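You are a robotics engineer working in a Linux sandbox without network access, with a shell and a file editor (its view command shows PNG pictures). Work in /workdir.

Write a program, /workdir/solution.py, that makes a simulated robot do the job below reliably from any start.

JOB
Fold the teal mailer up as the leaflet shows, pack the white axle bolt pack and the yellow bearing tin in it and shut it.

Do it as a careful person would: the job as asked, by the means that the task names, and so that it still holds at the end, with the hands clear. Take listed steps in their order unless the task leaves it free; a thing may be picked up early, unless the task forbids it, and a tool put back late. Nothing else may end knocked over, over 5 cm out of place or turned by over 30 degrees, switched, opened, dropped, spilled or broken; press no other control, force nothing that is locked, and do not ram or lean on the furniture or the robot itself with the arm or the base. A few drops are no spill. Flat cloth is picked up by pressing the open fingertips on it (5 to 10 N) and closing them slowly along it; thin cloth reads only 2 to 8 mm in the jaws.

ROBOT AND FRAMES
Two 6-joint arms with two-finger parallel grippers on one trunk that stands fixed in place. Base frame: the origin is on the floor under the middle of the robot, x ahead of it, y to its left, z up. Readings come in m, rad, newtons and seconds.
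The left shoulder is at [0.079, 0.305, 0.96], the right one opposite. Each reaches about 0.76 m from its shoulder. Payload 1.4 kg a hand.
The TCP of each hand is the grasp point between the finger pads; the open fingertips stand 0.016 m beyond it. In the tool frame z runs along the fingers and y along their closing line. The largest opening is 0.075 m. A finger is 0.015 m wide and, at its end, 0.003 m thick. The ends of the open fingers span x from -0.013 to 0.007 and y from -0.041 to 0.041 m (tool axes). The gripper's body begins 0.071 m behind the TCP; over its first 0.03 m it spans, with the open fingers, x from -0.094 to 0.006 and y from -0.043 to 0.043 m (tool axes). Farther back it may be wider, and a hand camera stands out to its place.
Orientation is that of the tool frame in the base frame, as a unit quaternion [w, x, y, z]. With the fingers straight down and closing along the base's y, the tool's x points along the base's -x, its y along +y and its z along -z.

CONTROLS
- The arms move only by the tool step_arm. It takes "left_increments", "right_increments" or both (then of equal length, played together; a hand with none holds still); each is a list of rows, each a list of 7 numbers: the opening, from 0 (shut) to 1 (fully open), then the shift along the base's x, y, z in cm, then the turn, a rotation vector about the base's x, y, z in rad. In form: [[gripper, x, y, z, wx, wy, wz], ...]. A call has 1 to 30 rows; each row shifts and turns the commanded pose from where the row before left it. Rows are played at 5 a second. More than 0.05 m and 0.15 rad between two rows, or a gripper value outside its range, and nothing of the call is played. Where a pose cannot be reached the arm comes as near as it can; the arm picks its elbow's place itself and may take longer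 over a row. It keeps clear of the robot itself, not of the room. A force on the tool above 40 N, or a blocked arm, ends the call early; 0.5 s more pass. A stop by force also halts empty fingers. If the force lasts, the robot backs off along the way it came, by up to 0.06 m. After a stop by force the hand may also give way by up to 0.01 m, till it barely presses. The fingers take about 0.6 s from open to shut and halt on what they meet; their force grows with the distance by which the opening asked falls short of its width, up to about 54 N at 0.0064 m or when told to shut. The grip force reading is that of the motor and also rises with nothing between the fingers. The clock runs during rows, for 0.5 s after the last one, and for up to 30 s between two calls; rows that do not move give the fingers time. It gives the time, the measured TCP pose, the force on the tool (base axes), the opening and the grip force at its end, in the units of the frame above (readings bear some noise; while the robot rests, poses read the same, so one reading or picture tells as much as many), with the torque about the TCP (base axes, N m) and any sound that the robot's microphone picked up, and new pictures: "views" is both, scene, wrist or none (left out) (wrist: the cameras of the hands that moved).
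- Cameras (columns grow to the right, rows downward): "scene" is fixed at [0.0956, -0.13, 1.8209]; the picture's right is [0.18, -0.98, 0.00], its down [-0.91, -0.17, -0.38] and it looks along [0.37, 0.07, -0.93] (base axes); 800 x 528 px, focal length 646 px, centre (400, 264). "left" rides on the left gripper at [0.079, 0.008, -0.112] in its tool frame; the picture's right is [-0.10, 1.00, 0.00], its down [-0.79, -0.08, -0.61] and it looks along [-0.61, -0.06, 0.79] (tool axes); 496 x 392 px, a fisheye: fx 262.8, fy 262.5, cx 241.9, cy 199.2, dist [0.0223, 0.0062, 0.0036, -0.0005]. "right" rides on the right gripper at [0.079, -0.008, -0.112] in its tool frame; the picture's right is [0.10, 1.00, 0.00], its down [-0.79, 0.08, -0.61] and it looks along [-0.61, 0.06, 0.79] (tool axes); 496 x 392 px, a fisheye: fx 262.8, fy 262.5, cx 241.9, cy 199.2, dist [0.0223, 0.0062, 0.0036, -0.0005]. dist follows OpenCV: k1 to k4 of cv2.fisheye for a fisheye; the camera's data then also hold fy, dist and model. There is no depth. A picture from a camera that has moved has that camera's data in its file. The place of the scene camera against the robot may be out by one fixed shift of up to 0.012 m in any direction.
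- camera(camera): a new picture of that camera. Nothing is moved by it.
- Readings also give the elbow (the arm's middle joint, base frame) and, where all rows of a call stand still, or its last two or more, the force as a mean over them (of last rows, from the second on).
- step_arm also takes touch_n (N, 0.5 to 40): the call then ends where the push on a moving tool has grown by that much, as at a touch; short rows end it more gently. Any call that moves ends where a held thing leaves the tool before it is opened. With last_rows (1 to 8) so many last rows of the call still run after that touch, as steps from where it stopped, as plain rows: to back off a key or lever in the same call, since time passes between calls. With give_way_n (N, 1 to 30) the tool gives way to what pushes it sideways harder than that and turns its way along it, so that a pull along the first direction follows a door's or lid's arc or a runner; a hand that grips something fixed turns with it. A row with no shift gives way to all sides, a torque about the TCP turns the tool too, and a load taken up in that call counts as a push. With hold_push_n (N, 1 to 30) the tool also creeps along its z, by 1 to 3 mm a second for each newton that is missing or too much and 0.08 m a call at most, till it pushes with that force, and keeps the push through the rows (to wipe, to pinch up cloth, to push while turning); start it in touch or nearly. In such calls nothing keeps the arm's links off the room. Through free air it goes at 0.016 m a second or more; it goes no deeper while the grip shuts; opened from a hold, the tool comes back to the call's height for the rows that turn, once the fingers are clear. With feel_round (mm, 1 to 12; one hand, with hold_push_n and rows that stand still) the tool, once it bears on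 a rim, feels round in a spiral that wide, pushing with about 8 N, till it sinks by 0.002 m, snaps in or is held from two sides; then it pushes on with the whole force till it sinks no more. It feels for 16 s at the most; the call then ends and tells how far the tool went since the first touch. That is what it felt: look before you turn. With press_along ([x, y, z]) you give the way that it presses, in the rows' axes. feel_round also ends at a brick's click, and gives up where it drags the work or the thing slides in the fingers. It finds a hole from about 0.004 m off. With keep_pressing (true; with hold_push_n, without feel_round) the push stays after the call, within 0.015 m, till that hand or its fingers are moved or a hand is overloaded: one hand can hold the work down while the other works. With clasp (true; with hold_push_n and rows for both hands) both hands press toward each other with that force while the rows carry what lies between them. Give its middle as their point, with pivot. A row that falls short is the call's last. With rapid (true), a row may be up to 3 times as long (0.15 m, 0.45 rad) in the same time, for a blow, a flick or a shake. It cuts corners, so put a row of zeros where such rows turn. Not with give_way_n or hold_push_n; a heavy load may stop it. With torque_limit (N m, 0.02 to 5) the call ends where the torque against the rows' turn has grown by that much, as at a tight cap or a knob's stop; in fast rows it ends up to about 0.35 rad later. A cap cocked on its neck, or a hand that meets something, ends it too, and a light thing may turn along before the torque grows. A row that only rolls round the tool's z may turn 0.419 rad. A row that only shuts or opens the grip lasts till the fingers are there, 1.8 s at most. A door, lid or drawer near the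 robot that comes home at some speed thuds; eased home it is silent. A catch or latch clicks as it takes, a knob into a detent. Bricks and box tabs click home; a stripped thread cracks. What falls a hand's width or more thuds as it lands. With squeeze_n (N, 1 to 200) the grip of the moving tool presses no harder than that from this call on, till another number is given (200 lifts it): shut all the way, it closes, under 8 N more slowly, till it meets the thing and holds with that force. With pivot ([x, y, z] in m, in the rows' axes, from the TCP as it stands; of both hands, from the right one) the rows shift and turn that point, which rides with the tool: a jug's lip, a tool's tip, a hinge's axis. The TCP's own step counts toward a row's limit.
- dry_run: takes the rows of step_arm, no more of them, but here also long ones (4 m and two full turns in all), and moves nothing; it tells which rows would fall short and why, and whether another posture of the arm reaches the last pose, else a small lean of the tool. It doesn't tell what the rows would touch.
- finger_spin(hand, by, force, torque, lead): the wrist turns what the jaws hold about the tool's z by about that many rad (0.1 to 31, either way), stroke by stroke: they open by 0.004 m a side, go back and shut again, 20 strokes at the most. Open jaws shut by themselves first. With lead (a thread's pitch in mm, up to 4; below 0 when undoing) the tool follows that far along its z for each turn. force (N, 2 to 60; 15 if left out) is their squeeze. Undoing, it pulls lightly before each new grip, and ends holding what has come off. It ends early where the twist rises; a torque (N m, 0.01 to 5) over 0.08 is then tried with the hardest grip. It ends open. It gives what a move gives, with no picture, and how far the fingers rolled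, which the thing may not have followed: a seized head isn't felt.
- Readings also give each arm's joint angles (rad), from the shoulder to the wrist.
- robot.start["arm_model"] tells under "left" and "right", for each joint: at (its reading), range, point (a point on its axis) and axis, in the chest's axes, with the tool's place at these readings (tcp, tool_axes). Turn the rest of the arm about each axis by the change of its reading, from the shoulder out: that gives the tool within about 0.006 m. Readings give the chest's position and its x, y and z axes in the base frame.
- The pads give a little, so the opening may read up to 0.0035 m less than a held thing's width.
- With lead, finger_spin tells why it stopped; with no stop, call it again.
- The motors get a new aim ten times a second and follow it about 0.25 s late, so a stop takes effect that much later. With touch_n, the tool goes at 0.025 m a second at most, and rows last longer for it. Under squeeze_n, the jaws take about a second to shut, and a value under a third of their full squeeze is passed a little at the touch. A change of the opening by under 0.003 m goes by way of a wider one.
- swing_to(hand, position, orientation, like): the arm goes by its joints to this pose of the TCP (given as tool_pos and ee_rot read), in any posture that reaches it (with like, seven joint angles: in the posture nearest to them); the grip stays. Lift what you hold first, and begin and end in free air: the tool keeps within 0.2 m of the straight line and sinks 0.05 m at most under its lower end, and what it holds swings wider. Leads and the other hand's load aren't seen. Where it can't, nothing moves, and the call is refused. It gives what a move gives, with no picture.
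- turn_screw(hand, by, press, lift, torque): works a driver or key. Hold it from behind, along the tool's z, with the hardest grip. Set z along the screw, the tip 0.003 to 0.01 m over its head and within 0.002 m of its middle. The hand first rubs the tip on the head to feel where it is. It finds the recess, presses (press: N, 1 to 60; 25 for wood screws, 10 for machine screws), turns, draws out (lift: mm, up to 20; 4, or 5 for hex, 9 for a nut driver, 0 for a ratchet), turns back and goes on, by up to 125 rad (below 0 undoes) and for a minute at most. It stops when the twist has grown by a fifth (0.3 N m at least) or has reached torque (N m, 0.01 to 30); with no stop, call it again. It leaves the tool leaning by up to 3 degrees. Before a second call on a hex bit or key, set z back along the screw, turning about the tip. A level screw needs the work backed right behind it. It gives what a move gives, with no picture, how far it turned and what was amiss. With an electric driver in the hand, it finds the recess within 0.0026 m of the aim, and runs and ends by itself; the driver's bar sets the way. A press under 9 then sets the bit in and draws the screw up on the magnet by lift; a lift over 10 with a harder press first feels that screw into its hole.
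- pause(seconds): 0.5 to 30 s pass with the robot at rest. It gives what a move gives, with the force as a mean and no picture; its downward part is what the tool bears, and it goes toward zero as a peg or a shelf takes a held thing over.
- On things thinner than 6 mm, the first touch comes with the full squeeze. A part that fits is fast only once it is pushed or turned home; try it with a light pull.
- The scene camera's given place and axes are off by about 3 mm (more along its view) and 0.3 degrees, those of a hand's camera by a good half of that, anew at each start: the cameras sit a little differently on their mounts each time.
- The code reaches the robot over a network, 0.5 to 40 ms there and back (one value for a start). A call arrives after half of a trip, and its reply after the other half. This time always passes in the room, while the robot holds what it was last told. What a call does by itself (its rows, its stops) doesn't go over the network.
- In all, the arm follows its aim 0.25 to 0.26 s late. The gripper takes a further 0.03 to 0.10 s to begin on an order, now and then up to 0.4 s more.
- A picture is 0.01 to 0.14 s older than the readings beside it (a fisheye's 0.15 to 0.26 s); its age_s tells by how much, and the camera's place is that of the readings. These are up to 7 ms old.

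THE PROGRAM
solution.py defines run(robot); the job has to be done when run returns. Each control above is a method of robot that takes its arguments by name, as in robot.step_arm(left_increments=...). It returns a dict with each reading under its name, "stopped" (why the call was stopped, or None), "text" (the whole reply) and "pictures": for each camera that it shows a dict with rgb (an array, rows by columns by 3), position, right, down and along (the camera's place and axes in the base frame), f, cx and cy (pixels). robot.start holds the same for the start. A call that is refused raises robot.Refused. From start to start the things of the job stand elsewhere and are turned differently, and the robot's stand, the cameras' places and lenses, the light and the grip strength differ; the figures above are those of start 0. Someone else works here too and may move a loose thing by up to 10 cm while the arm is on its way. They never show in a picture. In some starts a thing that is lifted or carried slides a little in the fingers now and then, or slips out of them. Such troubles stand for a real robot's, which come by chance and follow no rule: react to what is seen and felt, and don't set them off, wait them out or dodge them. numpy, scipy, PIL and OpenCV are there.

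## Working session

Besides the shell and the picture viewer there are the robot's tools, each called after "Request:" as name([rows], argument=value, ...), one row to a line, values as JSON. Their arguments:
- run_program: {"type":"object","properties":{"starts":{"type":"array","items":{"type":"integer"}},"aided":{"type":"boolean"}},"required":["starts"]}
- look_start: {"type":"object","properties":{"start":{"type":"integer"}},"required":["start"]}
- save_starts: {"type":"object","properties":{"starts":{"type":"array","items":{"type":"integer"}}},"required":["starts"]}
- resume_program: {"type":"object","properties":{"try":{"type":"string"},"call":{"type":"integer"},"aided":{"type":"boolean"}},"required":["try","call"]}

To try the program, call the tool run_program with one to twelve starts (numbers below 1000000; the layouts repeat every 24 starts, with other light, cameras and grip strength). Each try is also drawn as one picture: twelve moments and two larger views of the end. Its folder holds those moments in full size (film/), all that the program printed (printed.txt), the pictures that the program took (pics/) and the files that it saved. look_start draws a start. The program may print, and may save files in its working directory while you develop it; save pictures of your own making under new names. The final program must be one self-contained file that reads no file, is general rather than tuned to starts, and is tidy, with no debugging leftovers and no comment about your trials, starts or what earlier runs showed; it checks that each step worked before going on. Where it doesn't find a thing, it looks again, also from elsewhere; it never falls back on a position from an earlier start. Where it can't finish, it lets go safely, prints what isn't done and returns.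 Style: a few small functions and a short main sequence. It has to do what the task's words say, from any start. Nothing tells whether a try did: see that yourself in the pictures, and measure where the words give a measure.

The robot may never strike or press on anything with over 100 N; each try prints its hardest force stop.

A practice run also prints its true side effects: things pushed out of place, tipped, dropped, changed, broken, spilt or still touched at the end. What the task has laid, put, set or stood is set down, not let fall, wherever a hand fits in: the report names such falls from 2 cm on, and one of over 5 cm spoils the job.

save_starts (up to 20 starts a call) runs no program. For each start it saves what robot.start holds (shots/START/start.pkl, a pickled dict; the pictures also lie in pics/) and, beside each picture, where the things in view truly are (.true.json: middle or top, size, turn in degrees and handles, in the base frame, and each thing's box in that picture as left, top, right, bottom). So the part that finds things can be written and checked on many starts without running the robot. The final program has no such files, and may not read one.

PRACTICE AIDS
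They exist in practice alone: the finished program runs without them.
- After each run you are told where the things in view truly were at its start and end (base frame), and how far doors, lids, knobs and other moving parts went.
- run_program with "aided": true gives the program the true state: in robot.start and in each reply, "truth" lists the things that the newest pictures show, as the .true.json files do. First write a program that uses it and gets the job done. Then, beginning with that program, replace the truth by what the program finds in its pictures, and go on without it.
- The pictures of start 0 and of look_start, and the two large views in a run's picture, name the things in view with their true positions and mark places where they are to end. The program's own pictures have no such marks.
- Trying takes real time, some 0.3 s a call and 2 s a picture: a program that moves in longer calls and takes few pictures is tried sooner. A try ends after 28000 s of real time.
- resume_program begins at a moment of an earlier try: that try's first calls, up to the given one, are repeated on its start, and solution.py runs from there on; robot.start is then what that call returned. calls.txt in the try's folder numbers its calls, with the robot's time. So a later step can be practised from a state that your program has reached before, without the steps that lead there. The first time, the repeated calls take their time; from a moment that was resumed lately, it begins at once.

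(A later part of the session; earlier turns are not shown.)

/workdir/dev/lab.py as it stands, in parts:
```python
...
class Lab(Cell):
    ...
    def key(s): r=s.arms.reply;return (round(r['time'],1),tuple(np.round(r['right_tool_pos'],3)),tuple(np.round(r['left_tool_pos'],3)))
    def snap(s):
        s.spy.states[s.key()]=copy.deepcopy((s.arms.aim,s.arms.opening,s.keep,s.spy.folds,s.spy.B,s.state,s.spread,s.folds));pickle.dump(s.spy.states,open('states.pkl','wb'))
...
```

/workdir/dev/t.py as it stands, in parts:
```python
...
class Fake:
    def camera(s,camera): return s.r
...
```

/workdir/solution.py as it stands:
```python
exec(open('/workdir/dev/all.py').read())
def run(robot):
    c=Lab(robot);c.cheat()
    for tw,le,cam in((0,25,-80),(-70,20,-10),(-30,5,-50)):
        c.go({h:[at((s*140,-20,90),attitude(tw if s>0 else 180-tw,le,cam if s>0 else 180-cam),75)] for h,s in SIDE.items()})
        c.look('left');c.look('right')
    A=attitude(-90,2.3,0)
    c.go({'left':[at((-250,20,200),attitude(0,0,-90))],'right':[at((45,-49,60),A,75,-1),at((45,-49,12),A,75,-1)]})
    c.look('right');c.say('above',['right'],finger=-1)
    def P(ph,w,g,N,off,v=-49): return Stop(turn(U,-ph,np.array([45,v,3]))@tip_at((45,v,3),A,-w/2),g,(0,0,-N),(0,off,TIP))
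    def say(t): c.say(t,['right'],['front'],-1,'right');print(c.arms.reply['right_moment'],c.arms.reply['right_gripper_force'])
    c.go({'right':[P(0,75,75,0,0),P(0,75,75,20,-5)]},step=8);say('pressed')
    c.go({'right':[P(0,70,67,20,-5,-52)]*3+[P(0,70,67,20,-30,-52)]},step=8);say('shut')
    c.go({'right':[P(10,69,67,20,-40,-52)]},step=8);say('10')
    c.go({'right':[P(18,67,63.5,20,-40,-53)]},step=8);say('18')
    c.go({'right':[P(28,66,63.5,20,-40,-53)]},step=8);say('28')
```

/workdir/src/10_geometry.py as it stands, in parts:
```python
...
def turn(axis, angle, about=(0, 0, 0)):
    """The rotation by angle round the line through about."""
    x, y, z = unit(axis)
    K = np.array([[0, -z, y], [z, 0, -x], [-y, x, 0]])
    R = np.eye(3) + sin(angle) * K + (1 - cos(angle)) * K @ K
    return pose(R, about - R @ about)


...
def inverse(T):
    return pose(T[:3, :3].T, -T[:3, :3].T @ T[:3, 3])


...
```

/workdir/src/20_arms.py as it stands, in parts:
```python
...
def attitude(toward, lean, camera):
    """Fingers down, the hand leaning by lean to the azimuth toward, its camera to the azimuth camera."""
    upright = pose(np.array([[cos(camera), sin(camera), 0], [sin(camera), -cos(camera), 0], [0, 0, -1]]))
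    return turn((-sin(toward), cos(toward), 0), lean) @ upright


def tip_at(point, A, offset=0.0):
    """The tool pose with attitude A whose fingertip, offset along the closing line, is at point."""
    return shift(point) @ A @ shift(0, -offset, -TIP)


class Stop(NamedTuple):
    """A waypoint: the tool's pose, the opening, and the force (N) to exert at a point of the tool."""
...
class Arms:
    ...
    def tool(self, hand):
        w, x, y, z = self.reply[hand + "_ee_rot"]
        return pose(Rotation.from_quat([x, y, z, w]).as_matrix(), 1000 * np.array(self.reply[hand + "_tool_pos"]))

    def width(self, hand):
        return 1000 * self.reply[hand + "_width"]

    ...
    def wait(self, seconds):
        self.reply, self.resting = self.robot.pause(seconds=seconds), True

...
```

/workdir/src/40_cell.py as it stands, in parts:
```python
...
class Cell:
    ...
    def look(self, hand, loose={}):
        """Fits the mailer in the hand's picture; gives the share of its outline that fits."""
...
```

```bash
cd /workdir && cat dev/all.py dev/check.py dev/lab.py dev/x.sh dev/e9.py dev/mont.py dev/p1.py
```

```text
import glob as _g
for _f in sorted(_g.glob('/workdir/src/*.py'))+['/workdir/dev/check.py','/workdir/dev/lab.py']: exec(compile(open(_f).read(),_f,'exec'))
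# offline clearance + viewer (dev only)
def _box(x0,x1,y0,y1,z0,z1): return np.array([(x,y,z) for x in(x0,x1) for y in(y0,y1) for z in(z0,z1)],float)
def _fill(V,n=4):
    g=np.linspace(0,1,n);a,b,c=[m.ravel()[:,None] for m in np.meshgrid(g,g,g,indexing='ij')]
    return sum(V[4*i+2*j+k]*(a if i else 1-a)*(b if j else 1-b)*(c if k else 1-c) for i in(0,1) for j in(0,1) for k in(0,1))
def hand_parts(op):
    P={}
    S=[(0,-5,3),(10,-13,5),(20,-22,7),(40,-38,11),(60,-58,17),(80,-97,22)]
    for sg in(-1,1):
        for i in range(len(S)-1):
            (s0,x0,t0),(s1,x1,t1)=S[i],S[i+1];h=op/2
            o=lambda t:min(h+t,max(46,h+3))
            P[f'f{"+" if sg>0 else "-"}{i}']=np.array([(x,sg*y,16-s) for s,xm,t in((s0,x0,t0),(s1,x1,t1)) for x in(xm,6) for y in(h,o(t))],float)
    P['body']=_box(-98,8,-43,43,-100,-68); P['motor']=_box(-74,-15,-29,29,-166,-100)
    P['bar']=_box(-15,79,-10,10,-133,-118); P['cam']=_box(64,95,-22,22,-133,-100)
    return P
_HP={}
def hand_points(op):
    k=round(op)
    if k not in _HP:
        P=hand_parts(k);pts=[_fill(v,4 if n[0]=='f' else 6) for n,v in P.items()]
        _HP[k]=(np.vstack(pts),np.concatenate([[n]*len(p) for n,p in zip(P,pts)]))
    return _HP[k]
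def arm_spheres(h,T):
    r=joints(h,T)
    if r is None: return np.zeros((0,3))
    E,J,Wr=r[1]; return np.vstack([np.linspace(E,J,10),np.linspace(J,Wr,4)])
def poly_dist(q,O):
    O=np.array(O,float);A=O;D=np.roll(O,-1,0)-O;rel=q[:,None,:2]-A
    t=np.clip((rel*D).sum(2)/(D*D).sum(1),0,1);d=np.linalg.norm(rel-t[...,None]*D,axis=2).min(1)
    y0,y1=A[:,1],A[:,1]+D[:,1];cr=((y0>q[:,1:2])!=(y1>q[:,1:2]))&(q[:,:1]<A[:,0]+(q[:,1:2]-y0)*D[:,0]/np.where(D[:,1]==0,1e-9,D[:,1]))
    return np.hypot(np.where(cr.sum(1)%2,0,d),q[:,2])-1.5
def clear(B,folds,hands,lim=12,skip=()):
    """hands: {h:(T_world,op)} -> text of near things"""
    PP=panel_poses(folds);out=[];W_={}
    for h,(T,op) in hands.items():
        pts,names=hand_points(op);w=apply(T,pts);sp=arm_spheres(h,T);W_[h]=(w,sp)
        r=joints(h,T);m=joint_room(h,T)
        s=f'{h[0]} room {m:.2f}'+('' if r is None or m>.25 else f' q{np.argmin(np.minimum(r[0]-JOINT_LOW,JOINT_HIGH-r[0]))+1}')
        far=np.array([n[0]!='f' or n[2] not in'01' for n in names])
        i=np.argmin(np.where(far,w[:,2],9e9))
        if w[i,2]-TABLE<lim: s+=f' table:{names[i]}={w[i,2]-TABLE:.0f}'
        if len(sp) and sp[:,2].min()-38-TABLE<lim: s+=f' table:arm={sp[:,2].min()-38-TABLE:.0f}'
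        for n,(_,_,_,O) in PANELS.items():
            if n in skip: continue
            Ti=inverse(B@PP[n]);d=poly_dist(apply(Ti,w),O);i=np.argmin(d);j=np.argmin(np.where(far,d,9e9))
            if d[j]<lim: s+=f' [{n}:{names[j]}={d[j]:.0f}]'
            elif d[i]<lim/2: s+=f' ({n}:{d[i]:.0f})'
            if len(sp):
                d=poly_dist(apply(Ti,sp),O).min()-38
                if d<lim: s+=f' [{n}:arm={d:.0f}]'
        out.append(s)
    if len(W_)==2:
        from scipy.spatial import cKDTree as K
        (a,sa),(b,sb)=W_.values();d=K(a).query(b)[0].min()
        if len(sa) and len(sb): d=min(d,K(sa).query(b)[0].min()-38,K(sb).query(a)[0].min()-38,K(sa).query(sb)[0].min()-76)
        out.append(f'hands {d:.0f}')
    return ' | '.join(out)
def draw(B,folds,hands,size=330,k=.55,views=((-90,90),(-90,0),(0,0))):
    from scipy.spatial import ConvexHull
    PP=panel_poses(folds);Bi=inverse(B);polys=[]
    for n,(_,_,_,O) in PANELS.items(): polys.append((apply(PP[n],np.c_[np.array(O,float),np.zeros(len(O))]),(150,160,60),0))
    for h,(T,op) in hands.items():
        col=(90,90,200) if h=='right' else (200,120,90)
        for n,v in hand_parts(op).items(): polys.append((apply(Bi@T,v),col,1))
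        for c in arm_spheres(h,T)[5:]: polys.append((apply(Bi,c[None]),col,2))
    ims=[]
    for az,el in views:
        e=np.array([cos(az)*cos(el),sin(az)*cos(el),sin(el)]);r=np.array([-sin(az),cos(az),0]);u=np.cross(e,r)
        im=np.full((size,size,3),255,np.uint8);c0=np.array([0,0,110])
        pr=lambda P:np.int32(np.c_[size/2+k*(P-c0)@r,size/2-k*(P-c0)@u]*8)
        if el<10: y=int(size/2+k*110);cv2.line(im,(0,y),(size,y),(0,0,0),1)
        for P,col,kind in sorted(polys,key=lambda p:(p[0]@e).mean()):
            q=pr(P);o=im.copy()
            if kind==2: cv2.circle(o,tuple(map(int,q[0])),int(38*k*8),col,-1,cv2.LINE_AA,3);im=cv2.addWeighted(o,.2,im,.8,0);continue
            if kind: q=cv2.convexHull(q)
            cv2.fillPoly(o,[q],col,cv2.LINE_AA,3);im=cv2.addWeighted(o,.5,im,.5,0);cv2.polylines(im,[q],True,(40,40,40),1,cv2.LINE_AA,3)
        ims.append(im)
    return np.vstack(ims)
def overlay(view,box,folds,text=''):
    im=(255*(view.rgb[...,::-1]/255)**.7).clip(0,255).astype(np.uint8).copy()
    im[view.hidden>0]=im[view.hidden>0]*.7+np.array([60,0,60])
    _,px,_,_,bey=visible_edges(view,box,folds)
    for p,b in zip(px,bey): cv2.circle(im,tuple(int(v) for v in np.rint(p)),1 if b<0 else 0,(0,0,255) if b<0 else (0,255,255),-1)
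    cv2.putText(im,text,(4,14),0,.5,(255,255,255),1);return im
def read_tool(r,h):
    w,x,y,z=r[h+'_ee_rot'];return pose(Rotation.from_quat([x,y,z,w]).as_matrix(),1000*np.array(r[h+'_tool_pos']))
def grid(ims,cols,out='/tmp/m.png',sc=1):
    h=max(i.shape[0] for i in ims);w=max(i.shape[1] for i in ims)
    G=np.zeros((h*((len(ims)+cols-1)//cols),w*cols,3),np.uint8)
    for k,i in enumerate(ims): G[k//cols*h:k//cols*h+i.shape[0],k%cols*w:k%cols*w+i.shape[1]]=i
    cv2.imwrite(out,cv2.resize(G,None,fx=sc,fy=sc,interpolation=cv2.INTER_AREA) if sc!=1 else G)
# practice helpers (dev only)
import pickle,os,glob,time as _time
TRUE_NAMES={'front wall':'front','back wall':'back','lid':'lid','tuck flap':'tuck'}
for _s in SIDE:
    TRUE_NAMES.update({f'{_s} front ear':f'{_s} front ear',f'{_s} back ear':f'{_s} back ear',f'{_s} lid wing':f'{_s} wing',f'{_s} outer wall':f'{_s} outer',f'{_s} wall top':f'{_s} top',f'{_s} inner wall':f'{_s} inner'})
class Spy:
    """wraps the robot: logs replies and truth, keeps state for resuming"""
    def __init__(s,r): s.r=r;s.start=r.start;s.Refused=r.Refused;s.log=[];s.folds={};s.B=None;s.tilt=0;s.things={};s.states={};s.fresh=set();s.eat(r.start)
    def eat(s,r):
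        t=r.get('truth') or []
        if isinstance(t,dict): t=t['things']
        if t: s.fresh=set()
        for q in t:
            s.things[q['name']]=q;n=TRUE_NAMES.get(q['name'][12:])
            if n and 'now' in q: s.folds[n]=q['now'];s.fresh.add(n)
            if q['name']=='teal mailer': s.B=on_table(1000*q['centre'][0],1000*q['centre'][1],q['yaw']);s.tilt=q['tilt'];s.z=q['centre'][2];s.fresh.add('floor')
    def __getattr__(s,n):
        f=getattr(s.r,n)
        def g(**k):
            r=f(**k);s.eat(r);s.log.append((n,k,r))
            if n!='dry_run':
                x=[l for l in r['text'].split('\n') if l and not l.startswith(('left_','right_','chest','time','Pictures','picture')) and 'joints allow' not in l]
                if (x and n!='camera') or r['stopped']: print('  |',r['stopped'] or '',' | '.join(x)[:400])
            return r
        return g
import copy
class LabArms(Arms):
    def move(s,ways,step=35,**o):
        for h,w in ways.items():
            for T,_ in w:
                if T is not None and joint_room(h,T)<0: print('LIMIT',h,T[:3,3].round(),round(joint_room(h,T),2))
        ok=super().move(ways,step,**o);s.lab.snap();return ok
    def wait(s,t): super().wait(t);s.lab.snap()
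class Lab(Cell):
    def __init__(s,robot):
        s.spy=Spy(robot);a=LabArms(s.spy);a.lab=s;super().__init__(a);s.keep={};s.n=0;s.looks=[]
        if robot.start['time']>0:
            for f in sorted(glob.glob('/workdir/runs/*/states.pkl'))[::-1]:
                st=pickle.load(open(f,'rb')).get(s.key())
                if st: a.aim,a.opening,s.keep,s.spy.folds,s.spy.B,s.state,s.spread,s.folds=st;print('resumed from',f);break
            else: print('NO STATE')
    def key(s): r=s.arms.reply;return (round(r['time'],1),tuple(np.round(r['right_tool_pos'],3)),tuple(np.round(r['left_tool_pos'],3)))
    def snap(s):
        s.spy.states[s.key()]=copy.deepcopy((s.arms.aim,s.arms.opening,s.keep,s.spy.folds,s.spy.B,s.state,s.spread,s.folds));pickle.dump(s.spy.states,open('states.pkl','wb'))
    def cheat(s):
        s.spy.camera(camera='scene');B=s.spy.B;s.state[24:]=B[0,3],B[1,3],yaw_of(B)
    def note(s,view,seen,folds,share):
        s.n+=1;cv2.imwrite(f'fit{s.n:03d}.jpg',overlay(view,seen,folds,f'{s.n} {share:.2f}'));s._last=(seen,folds)
    def look(s,hand,loose={},**k):
        b0=s.box;pre=copy.deepcopy((s.state,s.spread,s.folds,{q:v for q,v in s.arms.reply.items() if q!='pictures'}))
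        q=super().look(hand,loose,**k);D=inverse(b0)@s.box;sp=s.spy
        s.looks.append((hand,loose,pre,sp.log[-1][2],dict(sp.folds),sp.B));pickle.dump(s.looks[-1],open(f'look{s.n:03d}.pkl','wb'))
        print(f'  look{s.n} {hand[0]} {q:.2f} moved({D[0,3]:.0f},{D[1,3]:.0f},{yaw_of(D):.1f})',' '.join(f"{n}:{s._last[1].get(n,0):.0f}({sp.folds.get(n,0):.0f}{'' if n in sp.fresh else '?'})" for n in loose));return q
    def say(s,tag='',hands=HANDS,names=None,finger=0,cam=None):
        if cam: s.spy.camera(camera=cam)
        sp=s.spy;Bi=inverse(s.box);r=s.arms.reply;t=f"#{len(sp.log)} t{r['time']:.0f} {tag}:"
        for h in hands: t+=f" {h[0]}{apply(Bi@s.tool(h),[0,finger*s.arms.width(h)/2,TIP]).round().astype(int).tolist()} w{s.arms.width(h):.0f} F{(Bi[:3,:3]@r[h+'_force']).round().astype(int).tolist()}"
        if sp.B is not None: D=Bi@sp.B;t+=f" box({D[0,3]:.0f},{D[1,3]:.0f},{yaw_of(D):.0f}"+(f",t{sp.tilt},z{sp.z*1000-741:.0f})" if sp.tilt else ')')
        print(t,' '.join(f"{n}{'=' if n in sp.fresh else '~'}{sp.folds[n]:.0f}" for n in names or sp.folds if n in sp.folds and(names or abs(sp.folds[n])>1.5)))
#!/bin/bash
# build an experiment: solution.py = all + given file
cd /workdir; (echo "exec(open('/workdir/dev/all.py').read())"; cat "$@") > solution.py; python3 -c "compile(open('solution.py').read(),'s','exec')"
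def run(robot):
    c=Lab(robot);c.cheat()
    for tw,le,cam in((0,25,-80),(-70,20,-10),(-30,5,-50)):
        c.go({h:[at((s*140,-20,90),attitude(tw if s>0 else 180-tw,le,cam if s>0 else 180-cam),75)] for h,s in SIDE.items()})
        c.look('left');c.look('right')
    A=attitude(-90,2.3,0)
    c.go({'left':[at((-250,20,200),attitude(0,0,-90))],'right':[at((45,-49,60),A,75,-1),at((45,-49,12),A,75,-1)]})
    c.look('right');c.say('above',['right'],finger=-1)
    def P(ph,w,g,N,off,v=-49): return Stop(turn(U,-ph,np.array([45,v,3]))@tip_at((45,v,3),A,-w/2),g,(0,0,-N),(0,off,TIP))
    def say(t): c.say(t,['right'],['front'],-1,'right');print(c.arms.reply['right_moment'],c.arms.reply['right_gripper_force'])
    c.go({'right':[P(0,75,75,0,0),P(0,75,75,20,-5)]},step=8);say('pressed')
    c.go({'right':[P(0,70,67,20,-5,-52)]*3+[P(0,70,67,20,-30,-52)]},step=8);say('shut')
    c.go({'right':[P(10,69,67,20,-40,-52)]},step=8);say('10')
    c.go({'right':[P(18,67,63.5,20,-40,-53)]},step=8);say('18')
    c.go({'right':[P(28,66,63.5,20,-40,-53)]},step=8);say('28')
import sys,glob,cv2,numpy as np,os
# usage: mont.py out cols scale files...
out,cols,sc=sys.argv[1],int(sys.argv[2]),float(sys.argv[3]);fs=sys.argv[4:]
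ims=[]
for f in fs:
    im=cv2.imread(f); im=cv2.resize(im,None,fx=sc,fy=sc,interpolation=cv2.INTER_CUBIC if sc>1 else cv2.INTER_AREA)
    im=(255*(im/255.)**.7).astype(np.uint8)
    cv2.putText(im,os.path.basename(f)[:-4],(4,14),0,.5,(0,255,255),1); ims.append(im)
h=max(i.shape[0] for i in ims);w=max(i.shape[1] for i in ims)
W=np.zeros((h*((len(ims)+cols-1)//cols),w*cols,3),np.uint8)
for k,i in enumerate(ims): W[k//cols*h:k//cols*h+i.shape[0],k%cols*w:k%cols*w+i.shape[1]]=i
cv2.imwrite(out,W)
exec(open('/workdir/dev/all.py').read())
B=on_table(418,-18,-85)
hold=B@tip_at((-50,20,3),attitude(180,35,-150))
ims=[]
for th,lean in((0,30),(30,30),(60,30),(90,20),(120,10),(140,5)):
    r=59 if th<50 else 45
    A=attitude(-90,lean,0)
    T=B@tip_at((45,-61.5-r*cos(th),r*sin(th)),A,37.5)
    print(th,(inverse(B)@T)[:3,:].round(1)[:,1],clear(B,{'front':th},{'left':(hold,0),'right':(T,75)}))
    ims.append(draw(B,{'front':th},{'left':(hold,0),'right':(T,75)},size=260,k=.45))
cv2.imwrite('/tmp/v.png',np.hstack(ims))
```

View /workdir/start0/pics/000_scene.png

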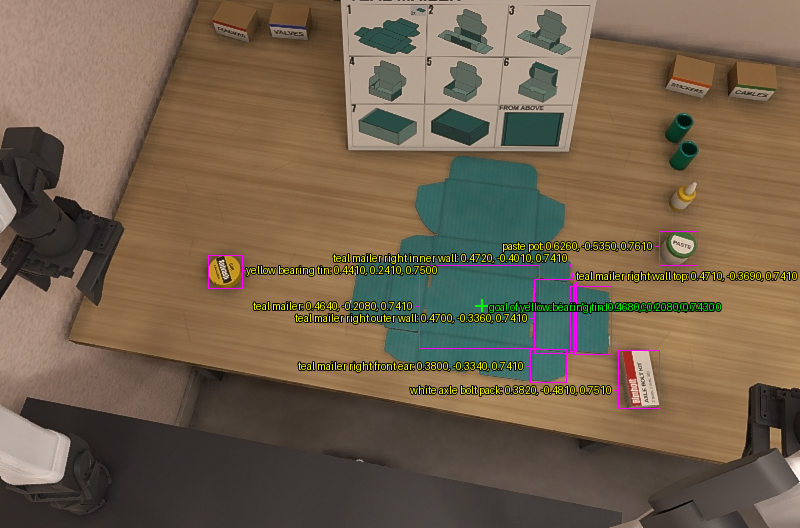

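```bash
cd /workdir && ls runs/021_start4 runs/021_start4/pics runs/021_start4/film; cat runs/021_start4/printed.txt; cat runs/021_start4/calls.txt; cat shots/4/pics/*scene*.true.json | head -c 5000
```

```text
runs/021_start4:
calls.txt
film
film.png
fit001.jpg
fit002.jpg
fit003.jpg
fit004.jpg
fit005.jpg
fit006.jpg
fit007.jpg
look001.pkl
look002.pkl
look003.pkl
look004.pkl
look005.pkl
look006.pkl
look007.pkl
pics
printed.txt
solution.py
states.pkl

runs/021_start4/film:
00_0s.png
01_0s.png
02_0s.png
03_0s.png
04_6s.png
05_6s.png
06_13s.png
07_13s.png
08_18s.png
09_18s.png
10_22s.png
11_22s.png

runs/021_start4/pics:
000_left.json
000_left.png
000_right.json
000_right.png
000_scene.json
000_scene.png
001_scene.json
001_scene.png
004_left.json
004_left.png
005_right.json
005_right.png
009_left.json
009_left.png
010_right.json
010_right.png
013_left.json
013_left.png
014_right.json
014_right.png
018_right.json
018_right.png
020_right.json
020_right.png
023_right.json
023_right.png
025_right.json
025_right.png
027_right.json
027_right.png
029_right.json
029_right.png
  look1 l 0.92 moved(2,4,1.2) 
  look2 r 0.92 moved(0,-1,0.3) 
  look3 l 0.93 moved(0,-0,-0.7) 
  look4 r 0.94 moved(-0,-0,-0.3) 
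  look5 l 0.92 moved(-0,-0,0.0) 
  look6 r 0.92 moved(0,-0,-0.0) 
  look7 r 0.84 moved(-0,-0,-0.0) 
#16 t14 above: r[44, -49, 15] w75 F[1, 0, 0] box(-3,-2,-1) 
#18 t16 pressed: r[43, -51, 5] w75 F[1, 1, 24] box(-4,-2,-1) front=0
[0.08, 0.41, -0.01] 0.0
#20 t18 shut: r[44, -54, 5] w69 F[1, -1, 25] box(-3,-3,-1) front=0
[0.31, -0.39, -0.17] 12.7
#22 t20 10: r[45, -53, 5] w69 F[1, -4, 22] box(-3,-3,-1) front=10
[0.3, -1.15, 0.03] 10.9
#24 t21 18: r[44, -56, 5] w64 F[2, -2, 21] box(-4,-2,-1) front=0
[0.3, -0.84, 0.02] 0.1
#26 t22 28: r[43, -55, 6] w63 F[0, 0, 21] box(-4,-2,-1) front=0
[0.25, -0.7, 0.03] 0.1
1 0.1 s camera
2 1.8 s step_arm
3 2.9 s pause
4 2.9 s camera
5 3.2 s camera
6 5.9 s step_arm
7 7.0 s pause
8 7.0 s camera
9 7.2 s camera
10 9.2 s step_arm
11 10.3 s pause
12 10.3 s camera
13 10.4 s camera
14 12.9 s step_arm
15 14.0 s pause
16 14.0 s camera
17 16.5 s step_arm
18 16.6 s camera
19 18.4 s step_arm
20 18.4 s camera
21 19.6 s step_arm
22 19.6 s camera
23 20.7 s step_arm
24 20.7 s camera
25 21.8 s step_arm
26 21.8 s camera
{"time_s": 0.0, "things": [{"name": "teal mailer", "centre": [0.408, -0.007, 0.741], "size": [0.196, 0.123, 0.003], "yaw": -87.0, "tilt": 0, "foot_top_z": [0.74, 0.743], "box": [374, 289, 478, 358]}, {"name": "white axle bolt pack", "centre": [0.44, -0.298, 0.751], "size": [0.09, 0.044, 0.022], "yaw": -17.0, "tilt": 0, "foot_top_z": [0.74, 0.762], "box": [559, 273, 591, 324]}, {"name": "teal mailer inside", "top": [0.412, -0.006, 0.743], "size": [0.152, 0.096], "yaw": -87.0}, {"name": "yellow bearing tin", "centre": [0.468, 0.393, 0.75], "size": [0.055, 0.055, 0.021], "yaw": 156.0, "tilt": 0, "foot_top_z": [0.74, 0.761], "box": [208, 285, 238, 314]}, {"name": "teal mailer right front ear", "centre": [0.325, -0.133, 0.741], "handles": [[0.33, -0.155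, 0.741]], "moves": "turns", "axis": [-1.0, -0.05, 0.0], "pivot": [0.322, -0.106, 0.741], "now": -0.0, "shut_open": [90.0, 0.0], "box": [479, 350, 511, 377]}, {"name": "teal mailer left inner wall", "centre": [0.398, 0.186, 0.741], "handles": [[0.397, 0.208, 0.741]], "moves": "turns", "axis": [1.0, 0.05, 0.0], "pivot": [0.4, 0.157, 0.741], "now": 0.0, "shut_open": [90.0, 0.0], "box": [314, 306, 346, 360]}, {"name": "teal mailer front wall", "centre": [0.318, -0.011, 0.741], "moves": "turns", "axis": [-0.05, 1.0, 0.0], "pivot": [0.347, -0.01, 0.741], "now": 0.0, "shut_open": [90.0, 0.0], "box": [381, 348, 483, 388]}, {"name": "teal mailer left wall top", "centre": [0.4, 0.154, 0.741], "moves": "turns", "axis": [1.0, 0.05, 0.0], "pivot": [0.4, 0.151, 0.741], "now": 0.0, "shut_open": [90.0, 0.0], "box": [344, 300, 349, 359]}, {"name": "teal mailer left front ear", "centre": [0.313, 0.111, 0.741], "handles": [[0.315, 0.133, 0.741]], "moves": "turns", "axis": [1.0, 0.05, 0.0], "pivot": [0.312, 0.084, 0.741], "now": -0.0, "shut_open": [90.0, 0.0], "box": [352, 359, 384, 387]}, {"name": "teal mailer left outer wall", "centre": [0.402, 0.121, 0.741], "moves": "turns", "axis": [1.0, 0.05, 0.0], "pivot": [0.403, 0.092, 0.741], "now": 0.0, "shut_open": [90.0, 0.0], "box": [344, 295, 380, 361]}, {"name": "teal mailer right outer wall", "centre": [0.415, -0.134, 0.741], "moves": "turns", "axis": [-1.0, -0.05, 0.0], "pivot": [0.413, -0.105, 0.741], "now": 0.0, "shut_open": [90.0, 0.0]}, {"name": "teal mailer right wall top", "centre": [0.417, -0.167, 0.741], "moves": "turns", "axis": [-1.0, -0.05, 0.0], "pivot": [0.417, -0.164, 0.741], "now": 0.0, "shut_open": [90.0, 0.0]}, {"name": "teal mailer right inner wall", "centre": [0.418, -0.199, 0.741], "handles": [[0.419, -0.221, 0.741]],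 "moves": "turns", "axis": [-1.0, -0.05, 0.0], "pivot": [0.417, -0.17, 0.741], "now": 0.0, "shut_open": [90.0, 0.0]}, {"name": "teal mailer left back ear", "centre": [0.492, 0.12, 0.741], "handles": [[0.487, 0.142, 0.741]], "moves": "turns", "axis": [1.0, 0.05, 0.0], "pivot": [0.495, 0.093, 0.741], "now": 0.0, "shut_open": [90.0, 0.0], "box": [346, 268, 376, 297]}, {"name": "teal mailer right back ear", "centre": [0.504, -0.124, 0.741], "handles": [[0.501, -0.146, 0.741]], "moves": "turns", "axis": [-1.0, -0.05, 0.0], "pivot": [0.505, -0.097, 0.741], "now": 0.0, "shut_open": [90.0, 0.0], "box": [486, 260, 498, 268]}, {"name": "teal mailer back wall", "centre": [0.499, -0.002, 0.741], "moves": "turns", "axis": [0.05, -1.0, 0.0], "pivot": [0.47, -0.003, 0.741], "now": -0.0, "shut_open": [90.0, 0.0], "box": [373, 260, 456, 295]}]}
```

```bash
cd /workdir && python3 -c "
import cv2,numpy as np,glob
best=None
for s in range(24):
    im=cv2.imread(glob.glob(f'shots/{s}/pics/*scene.png')[0]);print(s,im.shape,end=';')
im=cv2.imread('shots/0/pics/000_scene.png')[0:160,335:605]
cv2.imwrite('/tmp/m.png',cv2.resize(im,None,fx=4,fy=4,interpolation=cv2.INTER_CUBIC))
"; ls pics | head
```

```text
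0 (528, 800, 3);1 (528, 800, 3);2 (528, 800, 3);3 (528, 800, 3);4 (528, 800, 3);5 (528, 800, 3);6 (528, 800, 3);7 (528, 800, 3);8 (528, 800, 3);9 (528, 800, 3);10 (528, 800, 3);11 (528, 800, 3);12 (528, 800, 3);13 (528, 800, 3);14 (528, 800, 3);15 (528, 800, 3);16 (528, 800, 3);17 (528, 800, 3);18 (528, 800, 3);19 (528, 800, 3);20 (528, 800, 3);21 (528, 800, 3);22 (528, 800, 3);23 (528, 800, 3);a.png
m0.png
m1.png
m2.png
m3.png
r0.png
z0.png
```

View /tmp/m.png

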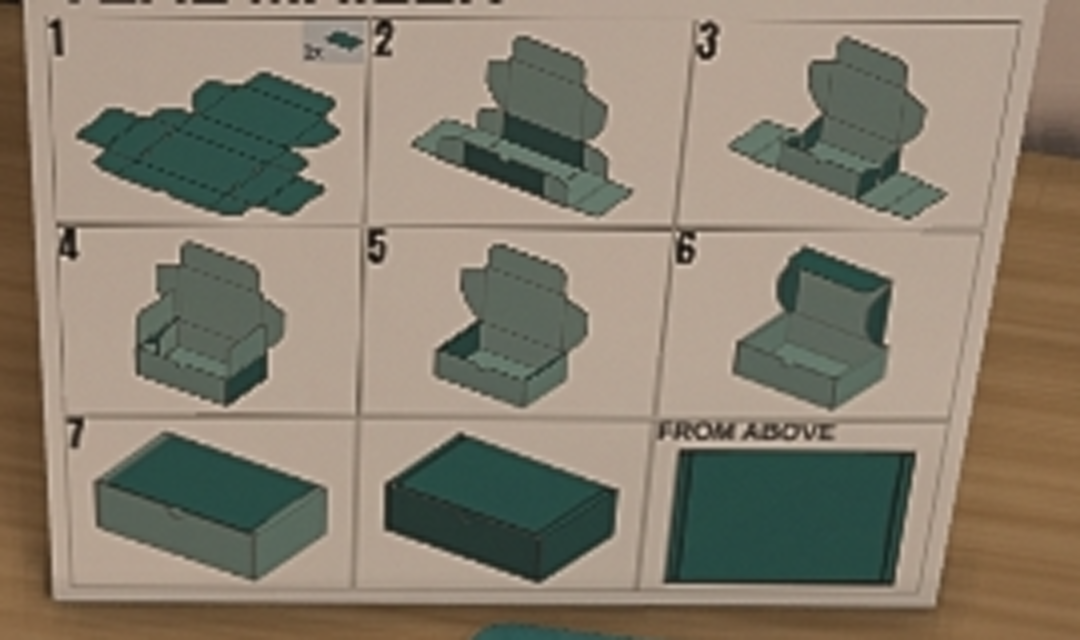

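```bash
cd /workdir/runs/021_start4/pics && python3 -c "
import cv2,numpy as np
ims=[]
for n in (20,23,25,27):
    im=cv2.imread(f'{n:03d}_right.png')[130:270,130:380]
    im=(255*(im/255.)**.6).astype(np.uint8)
    ims.append(cv2.resize(im,None,fx=2.6,fy=2.6,interpolation=cv2.INTER_CUBIC))
cv2.imwrite('/tmp/m.png',np.vstack([np.hstack(ims[:2]),np.hstack(ims[2:])]))
"
```

```text
(no output)
```

View /tmp/m.png

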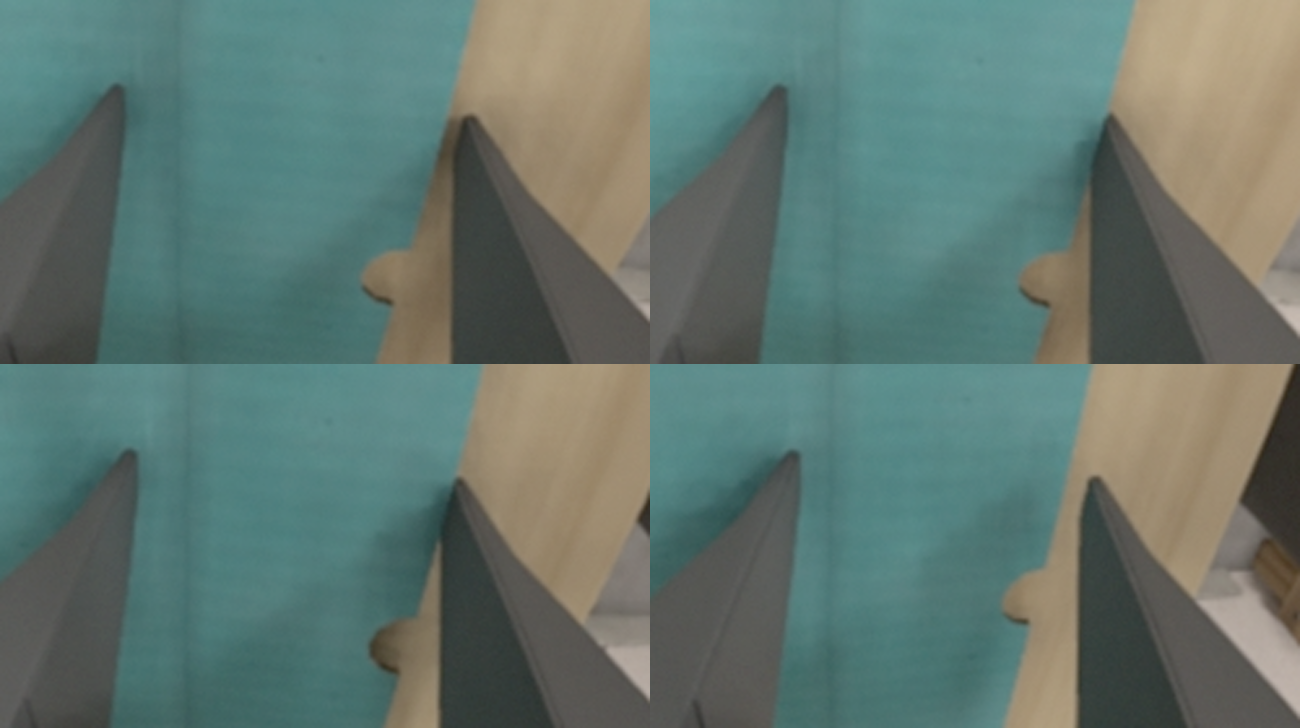

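```bash
cd /workdir && cat > dev/e10.py <<'E'
def run(robot):
    c=Lab(robot)
    A=attitude(-90,2.3,0)
    def P(ph,w,g,N,off,v=-49): return Stop(turn(U,-ph,np.array([45,v,3]))@tip_at((45,v,3),A,-w/2),g,(0,0,-N),(0,off,TIP))
    def say(t): c.say(t,['right'],['front'],-1,'right');print(c.arms.reply['right_moment'],c.arms.reply['right_gripper_force'])
    for ph in (14,22,30,40):
        c.go({'right':[P(0,70,67,20,-5,-51)]*2+[P(ph,69,67,20,-40,-51),P(ph,75,75,20,-40,-50),P(ph,75,75,20,-40,-50),P(0,75,75,20,-5)]},step=20);say(f'after {ph}')
E
dev/x.sh dev/e10.py
```

```text
(no output)
```

Request:
resume_program(try="021_start4", call=17, aided=true)

```text
start 4: the program ran to its end; ended at 27 s after 8 calls; force stops 0; side effects: mailer is still touched; picture: runs/022_start4/film.png
truly, at the start (base frame, m): teal mailer middle [0.408, -0.007, 0.741], turned -87.0 degrees; white axle bolt pack middle [0.44, -0.298, 0.751], turned -17.0 degrees; teal mailer inside top [0.412, -0.006, 0.743], turned -87.0 degrees; yellow bearing tin middle [0.468, 0.393, 0.75], turned 156.0 degrees; teal mailer right front ear middle [0.325, -0.133, 0.741], turned to -0.0 degrees (shut 90.0, open 0.0); teal mailer left inner wall middle [0.398, 0.186, 0.741], turned to 0.0 degrees (shut 90.0, open 0.0); teal mailer front wall middle [0.318, -0.011, 0.741], turned to 0.0 degrees (shut 90.0, open 0.0); teal mailer left wall top middle [0.4, 0.154, 0.741], turned to 0.0 degrees (shut 90.0, open 0.0); teal mailer left front ear middle [0.313, 0.111, 0.741], turned to -0.0 degrees (shut 90.0, open 0.0); teal mailer left outer wall middle [0.402, 0.121, 0.741], turned to 0.0 degrees (shut 90.0, open 0.0); teal mailer right outer wall middle [0.415, -0.134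, 0.741], turned to 0.0 degrees (shut 90.0, open 0.0); teal mailer right wall top middle [0.417, -0.167, 0.741], turned to 0.0 degrees (shut 90.0, open 0.0); teal mailer right inner wall middle [0.418, -0.199, 0.741], turned to 0.0 degrees (shut 90.0, open 0.0); teal mailer left back ear middle [0.492, 0.12, 0.741], turned to 0.0 degrees (shut 90.0, open 0.0); teal mailer right back ear middle [0.504, -0.124, 0.741], turned to 0.0 degrees (shut 90.0, open 0.0); teal mailer back wall middle [0.499, -0.002, 0.741], turned to -0.0 degrees (shut 90.0, open 0.0)
truly, at the end (base frame, m): teal mailer middle [0.404, -0.006, 0.741], turned -88.0 degrees; white axle bolt pack middle [0.44, -0.298, 0.751], turned -17.0 degrees; teal mailer inside top [0.408, -0.006, 0.743], turned -88.0 degrees; yellow bearing tin middle [0.468, 0.393, 0.75], turned 156.0 degrees; teal mailer front wall middle [0.313, -0.01, 0.744], turned to 5.0 degrees (shut 90.0, open 0.0); teal mailer right front ear middle [0.319, -0.132, 0.744], turned to 0.0 degrees (shut 90.0, open 0.0); teal mailer right outer wall middle [0.409, -0.134, 0.742], turned to 0.2 degrees (shut 90.0, open 0.0); teal mailer right wall top middle [0.411, -0.167, 0.742], turned to -0.0 degrees (shut 90.0, open 0.0); teal mailer right inner wall middle [0.412, -0.199, 0.742], turned to -0.0 degrees (shut 90.0, open 0.0); teal mailer left front ear middle [0.309, 0.112, 0.744], turned to 0.0 degrees (shut 90.0, open 0.0); teal mailer back wall middle [0.495, -0.002, 0.741], turned to 0.0 degrees (shut 90.0, open 0.0); teal mailer right back ear middle [0.499, -0.124, 0.741], turned to 0.0 degrees (shut 90.0, open 0.0); teal mailer left outer wall middle [0.398, 0.122, 0.742], turned to 0.0 degrees (shut 90.0, open 0.0); teal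 mailer left wall top middle [0.397, 0.155, 0.742], turned to -0.0 degrees (shut 90.0, open 0.0); teal mailer left inner wall middle [0.396, 0.187, 0.742], turned to -0.0 degrees (shut 90.0, open 0.0); teal mailer left back ear middle [0.488, 0.12, 0.742], turned to 0.0 degrees (shut 90.0, open 0.0)
truly, parts that move: teal mailer right front ear turns from 90 (shut) to 0 (open) degrees: -0 at the start, -0 to -0 on the way, 0 at the end; teal mailer left inner wall turns from 90 (shut) to 0 (open) degrees: 0 at the start, 0 to 0 on the way, -0 at the end; teal mailer front wall turns from 90 (shut) to 0 (open) degrees: 0 at the start, 0 to 5 on the way, 5 at the end; teal mailer left wall top turns from 90 (shut) to 0 (open) degrees: 0 at the start, 0 to 0 on the way, -0 at the end; teal mailer left front ear turns from 90 (shut) to 0 (open) degrees: -0 at the start, -0 to -0 on the way, 0 at the end; teal mailer left outer wall turns from 90 (shut) to 0 (open) degrees: 0 at the start, 0 to 0.2 on the way, 0 at the end; teal mailer right outer wall turns from 90 (shut) to 0 (open) degrees: 0 at the start, 0 to 0.2 on the way, 0.2 at the end; teal mailer right wall top turns from 90 (shut) to 0 (open) degrees: 0 at the start, 0 to 0 on the way, -0 at the end
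resumed from /workdir/runs/021_start4/states.pkl
#2 t19 after 14: r[45, -52, 5] w74 F[-1, 0, 23] box(-3,-3,-1) front=0
[0.18, 0.21, -0.06] 0.1
#4 t22 after 22: r[45, -55, 4] w74 F[-3, -5, 25] box(-3,-5,-1) front=2
[0.24, -0.97, 0.12] 0.0
#6 t25 after 30: r[45, -57, 4] w74 F[-2, -3, 23] box(-3,-6,-1) front=4
[0.19, -0.94, 0.11] 0.1
LIMIT right [358. -53. 774.] -9
LIMIT right [364. -52. 709.] -9
LIMIT right [364. -52. 709.] -9
  |  right hand out of reach, approached as far as the arm can: row 7 (row 7: joint 4 at its end (1 is at the shoulder); short by 0.014 m and 0.087 rad)
#8 t27 after 40: r[45, -60, 6] w67 F[3, -7, 5] box(-4,-6,-2) front=5
[-0.04, -0.02, -0.04] 0.0
```

```bash
cd /workdir && cat > dev/e10.py <<'E'
def run(robot):
    c=Lab(robot)
    A=attitude(-90,2.3,0)
    def P(ph,w,g,N,off,v=-49): return Stop(turn(U,-ph,np.array([45,v,3]))@tip_at((45,v,3),A,-w/2),g,(0,0,-N),(0,off,TIP))
    def say(t): c.say(t,['right'],['front'],-1,'right');print('   ',c.arms.reply['right_moment'],c.arms.reply['right_gripper_force'],c.arms.width('right'),(inverse(c.box)@c.tool('right'))[2,1].round(3))
    for g,off,N in ((67,-5,20),(68,15,20),(66,15,20),(67,15,32)):
        c.go({'right':[at((45,-90,30),attitude(0,0,0),0),at((45,-110,3),attitude(0,0,0),0,0,(0,0,-8)),at((45,-110,3),attitude(0,0,0),0,0,(0,0,-8)),at((45,-90,30),attitude(0,0,0),0),at((45,-49,20),A,75,-1)]})
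        c.look('right',{'front':2})
        c.go({'right':[P(0,75,75,0,0),P(0,75,75,N,off)]},step=8);say('pressed')
        c.go({'right':[P(0,70,g,N,off,-52)]*4},step=8);say('shut')
        c.go({'right':[P(8,69,g,N,-40,-52)]},step=20);say('8')
        out=[]
        for i in range(6):
            c.arms.wait(.5);c.spy.camera(camera='right');out.append((c.spy.folds['front'],c.arms.reply['right_gripper_force']))
        print(g,off,N,out)
        c.go({'right':[P(8,75,75,N,-40),P(8,75,75,0,-40),at((45,-49,30),A,75,-1)]})
E
dev/x.sh dev/e10.py
```

```text
(no output)
```

Request:
resume_program(try="021_start4", call=15, aided=true)

```text
start 4: the program ran to its end; ended at 70 s after 88 calls; force stops 3, the hardest at 46 N; side effects: none; picture: runs/023_start4/film.png
truly, at the start (base frame, m): teal mailer middle [0.408, -0.007, 0.741], turned -87.0 degrees; white axle bolt pack middle [0.44, -0.298, 0.751], turned -17.0 degrees; teal mailer inside top [0.412, -0.006, 0.743], turned -87.0 degrees; yellow bearing tin middle [0.468, 0.393, 0.75], turned 156.0 degrees; teal mailer right front ear middle [0.325, -0.133, 0.741], turned to -0.0 degrees (shut 90.0, open 0.0); teal mailer left inner wall middle [0.398, 0.186, 0.741], turned to 0.0 degrees (shut 90.0, open 0.0); teal mailer front wall middle [0.318, -0.011, 0.741], turned to 0.0 degrees (shut 90.0, open 0.0); teal mailer left wall top middle [0.4, 0.154, 0.741], turned to 0.0 degrees (shut 90.0, open 0.0); teal mailer left front ear middle [0.313, 0.111, 0.741], turned to -0.0 degrees (shut 90.0, open 0.0); teal mailer left outer wall middle [0.402, 0.121, 0.741], turned to 0.0 degrees (shut 90.0, open 0.0); teal mailer right outer wall middle [0.415, -0.134, 0.741], turned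 to 0.0 degrees (shut 90.0, open 0.0); teal mailer right wall top middle [0.417, -0.167, 0.741], turned to 0.0 degrees (shut 90.0, open 0.0); teal mailer right inner wall middle [0.418, -0.199, 0.741], turned to 0.0 degrees (shut 90.0, open 0.0); teal mailer left back ear middle [0.492, 0.12, 0.741], turned to 0.0 degrees (shut 90.0, open 0.0); teal mailer right back ear middle [0.504, -0.124, 0.741], turned to 0.0 degrees (shut 90.0, open 0.0); teal mailer back wall middle [0.499, -0.002, 0.741], turned to -0.0 degrees (shut 90.0, open 0.0)
truly, at the end (base frame, m): teal mailer middle [0.408, -0.007, 0.741], turned -87.0 degrees; white axle bolt pack middle [0.44, -0.298, 0.751], turned -17.0 degrees; teal mailer inside top [0.412, -0.006, 0.743], turned -87.0 degrees; yellow bearing tin middle [0.468, 0.393, 0.75], turned 156.0 degrees; teal mailer front wall middle [0.318, -0.011, 0.741], turned to 0.0 degrees (shut 90.0, open 0.0); teal mailer right front ear middle [0.325, -0.133, 0.741], turned to -0.0 degrees (shut 90.0, open 0.0); teal mailer left front ear middle [0.313, 0.111, 0.741], turned to -0.0 degrees (shut 90.0, open 0.0); teal mailer right outer wall middle [0.415, -0.134, 0.741], turned to 0.0 degrees (shut 90.0, open 0.0); teal mailer right wall top middle [0.417, -0.167, 0.741], turned to 0.0 degrees (shut 90.0, open 0.0); teal mailer left inner wall middle [0.398, 0.186, 0.741], turned to 0.0 degrees (shut 90.0, open 0.0); teal mailer left wall top middle [0.4, 0.154, 0.741], turned to 0.0 degrees (shut 90.0, open 0.0); teal mailer left outer wall middle [0.402, 0.121, 0.741], turned to 0.0 degrees (shut 90.0, open 0.0); teal mailer right inner wall middle [0.418, -0.199, 0.741], turned to 0.0 degrees (shut 90.0, open 0.0); teal mailer back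 wall middle [0.499, -0.002, 0.741], turned to -0.0 degrees (shut 90.0, open 0.0); teal mailer left back ear middle [0.492, 0.12, 0.741], turned to 0.0 degrees (shut 90.0, open 0.0); teal mailer right back ear middle [0.504, -0.124, 0.741], turned to 0.0 degrees (shut 90.0, open 0.0)
truly, parts that move: teal mailer right front ear turns from 90 (shut) to 0 (open) degrees: -0 at the start, -0 to -0 on the way, -0 at the end; teal mailer left inner wall turns from 90 (shut) to 0 (open) degrees: 0 at the start, 0 to 0 on the way, 0 at the end; teal mailer front wall turns from 90 (shut) to 0 (open) degrees: 0 at the start, 0 to 0 on the way, 0 at the end; teal mailer left wall top turns from 90 (shut) to 0 (open) degrees: 0 at the start, 0 to 0 on the way, 0 at the end; teal mailer left front ear turns from 90 (shut) to 0 (open) degrees: -0 at the start, -0 to -0 on the way, -0 at the end; teal mailer left outer wall turns from 90 (shut) to 0 (open) degrees: 0 at the start, 0 to 0 on the way, 0 at the end; teal mailer right outer wall turns from 90 (shut) to 0 (open) degrees: 0 at the start, 0 to 0 on the way, 0 at the end; teal mailer right wall top turns from 90 (shut) to 0 (open) degrees: 0 at the start, 0 to 0 on the way, 0 at the end
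 out of reach, approached as far as the arm can: row 1 (row 1: the arm would meet the robot's body; short by 0.02 m and 0.087 rad) | stops so far: 3, the hardest at 46 N
#53 t50 8: r[325, -21, 125] w65 F[3, 2, 1] box(408,-7,-87) front=0
    [-0.02, 0.02, -0.28] 0.1 65.3 -0.636
  |  stops so far: 3, the hardest at 46 N
  |  stops so far: 3, the hardest at 46 N
  |  stops so far: 3, the hardest at 46 N
  |  stops so far: 3, the hardest at 46 N
  |  stops so far: 3, the hardest at 46 N
  |  stops so far: 3, the hardest at 46 N
66 15 20 [(0.0, 0.0), (0.0, 0.0), (0.0, 0.2), (0.0, 0.1), (0.0, 0.0), (0.0, 0.0)]
  |  right hand out of reach, approached as far as the arm can: row 1 (row 1: the arm would meet the robot's body; short by 0.029 m and 0.14 rad) | stops so far: 3, the hardest at 46 N
  |  right hand out of reach, approached as far as the arm can: row 1 (row 1: the arm would meet the robot's body; short by 0.032 m and 0.122 rad) | stops so far: 3, the hardest at 46 N
  |  stops so far: 3, the hardest at 46 N
  look4 r 0.00 moved(0,0,0.0) front:0(0)
  |  right hand out of reach, approached as far as the arm can: row 1 (row 1: the arm would meet the robot's body; short by 0.008 m and 0.035 rad) | stops so far: 3, the hardest at 46 N
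#71 t61 pressed: r[328, -19, 131] w74 F[6, 3, 1] box(408,-7,-87) front=0
    [0.06, 0.26, -0.15] 0.1 74.0 -0.643
  |  right hand out of reach, approached as far as the arm can: row 1 (row 1: the arm would meet the robot's body; short by 0.008 m and 0.035 rad) | stops so far: 3, the hardest at 46 N
#73 t62 shut: r[325, -23, 126] w67 F[3, 0, 2] box(408,-7,-87) front=0
    [0.06, 0.05, -0.11] 0.0 67.10000000000001 -0.633
  |  right hand out of reach, approached as far as the arm can: row 1 (row 1: the arm would meet the robot's body; short by 0.017 m and 0.087 rad) | stops so far: 3, the hardest at 46 N
#75 t63 8: r[325, -23, 126] w67 F[2, 0, 1] box(408,-7,-87) front=0
    [0.08, 0.08, -0.11] 0.2 67.10000000000001 -0.632
  |  stops so far: 3, the hardest at 46 N
  |  stops so far: 3, the hardest at 46 N
  |  stops so far: 3, the hardest at 46 N
  |  stops so far: 3, the hardest at 46 N
  |  stops so far: 3, the hardest at 46 N
  |  stops so far: 3, the hardest at 46 N
67 15 32 [(0.0, 0.1), (0.0, 0.0), (0.0, 0.0), (0.0, 0.1), (0.0, 0.0), (0.0, 0.0)]
  |  right hand out of reach, approached as far as the arm can: row 1 (row 1: the arm would meet the robot's body; short by 0.026 m and 0.122 rad) | stops so far: 3, the hardest at 46 N
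```

```bash
cd /workdir && head -3 runs/023_start4/printed.txt && python3 - <<'E'
import pickle,re
exec(open('dev/all.py').read())
print(list(pickle.load(open('runs/021_start4/states.pkl','rb'))))
s=open('dev/lab.py').read()
a=s.index("        if robot.start['time']>0:");b=s.index("    def key(s)")
s=s[:a]+'''        if robot.start['time']>0:
            k=s.key();best=None
            for f in sorted(glob.glob('/workdir/runs/*/states.pkl'))[::-1][:60]:
                try: S=pickle.load(open(f,'rb'))
                except Exception: continue
                for q,st in S.items():
                    d=abs(q[0]-k[0])+500*(abs(np.subtract(q[1],k[1])).max()+abs(np.subtract(q[2],k[2])).max())
                    if best is None or d<best[0]: best=(d,f,st)
                if best and best[0]<.15: break
            if best[0]>1.2: raise SystemError(f'NO STATE {k} {best[:2]}')
            a.aim,a.opening,s.keep,s.spy.folds,s.spy.B,s.state,s.spread,s.folds=best[2];print('resumed',best[:2])
'''+s[b:]
s=s.replace("'Pictures','picture'))","'Pictures','picture','stops so far'))")
s=s.replace("for n in loose));return q","for n in loose));s.snap();return q")
open('dev/lab.py','w').write(s)
E
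rm -rf runs/023_start4/states.pkl
```

```text
NO STATE
  |  right hand out of reach, approached as far as the arm can: row 3 (row 3: the arm would meet the robot's body; short by 0.009 m and 0.052 rad)
  look1 r 0.00 moved(0,0,0.0) front:0(0)
[(1.8, (np.float64(0.395), np.float64(-0.155), np.float64(0.848)), (np.float64(0.382), np.float64(0.139), np.float64(0.848))), (2.9, (np.float64(0.395), np.float64(-0.155), np.float64(0.848)), (np.float64(0.382), np.float64(0.139), np.float64(0.848))), (5.9, (np.float64(0.396), np.float64(-0.158), np.float64(0.838)), (np.float64(0.374), np.float64(0.129), np.float64(0.843))), (7.0, (np.float64(0.396), np.float64(-0.158), np.float64(0.837)), (np.float64(0.374), np.float64(0.129), np.float64(0.843))), (9.2, (np.float64(0.397), np.float64(-0.156), np.float64(0.846)), (np.float64(0.378), np.float64(0.128), np.float64(0.844))), (10.3, (np.float64(0.397), np.float64(-0.156), np.float64(0.846)), (np.float64(0.377), np.float64(0.128), np.float64(0.845))), (12.9, (np.float64(0.329), np.float64(-0.067), np.float64(0.768)), (np.float64(0.414), np.float64(0.24), np.float64(0.955))), (14.0, (np.float64(0.329), np.float64(-0.067), np.float64(0.768)), (np.float64(0.414), np.float64(0.24), np.float64(0.955))), (16.5, (np.float64(0.328), np.float64(-0.066), np.float64(0.759)), (np.float64(0.414), np.float64(0.24), np.float64(0.955))), (18.4, (np.float64(0.328), np.float64(-0.066), np.float64(0.759)), (np.float64(0.414), np.float64(0.24), np.float64(0.955))), (19.6, (np.float64(0.332), np.float64(-0.066), np.float64(0.767)), (np.float64(0.414), np.float64(0.24), np.float64(0.955))), (20.7, (np.float64(0.334), np.float64(-0.064), np.float64(0.772)), (np.float64(0.414), np.float64(0.24), np.float64(0.955))), (21.8, (np.float64(0.34), np.float64(-0.062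), np.float64(0.779)), (np.float64(0.414), np.float64(0.24), np.float64(0.955)))]
```

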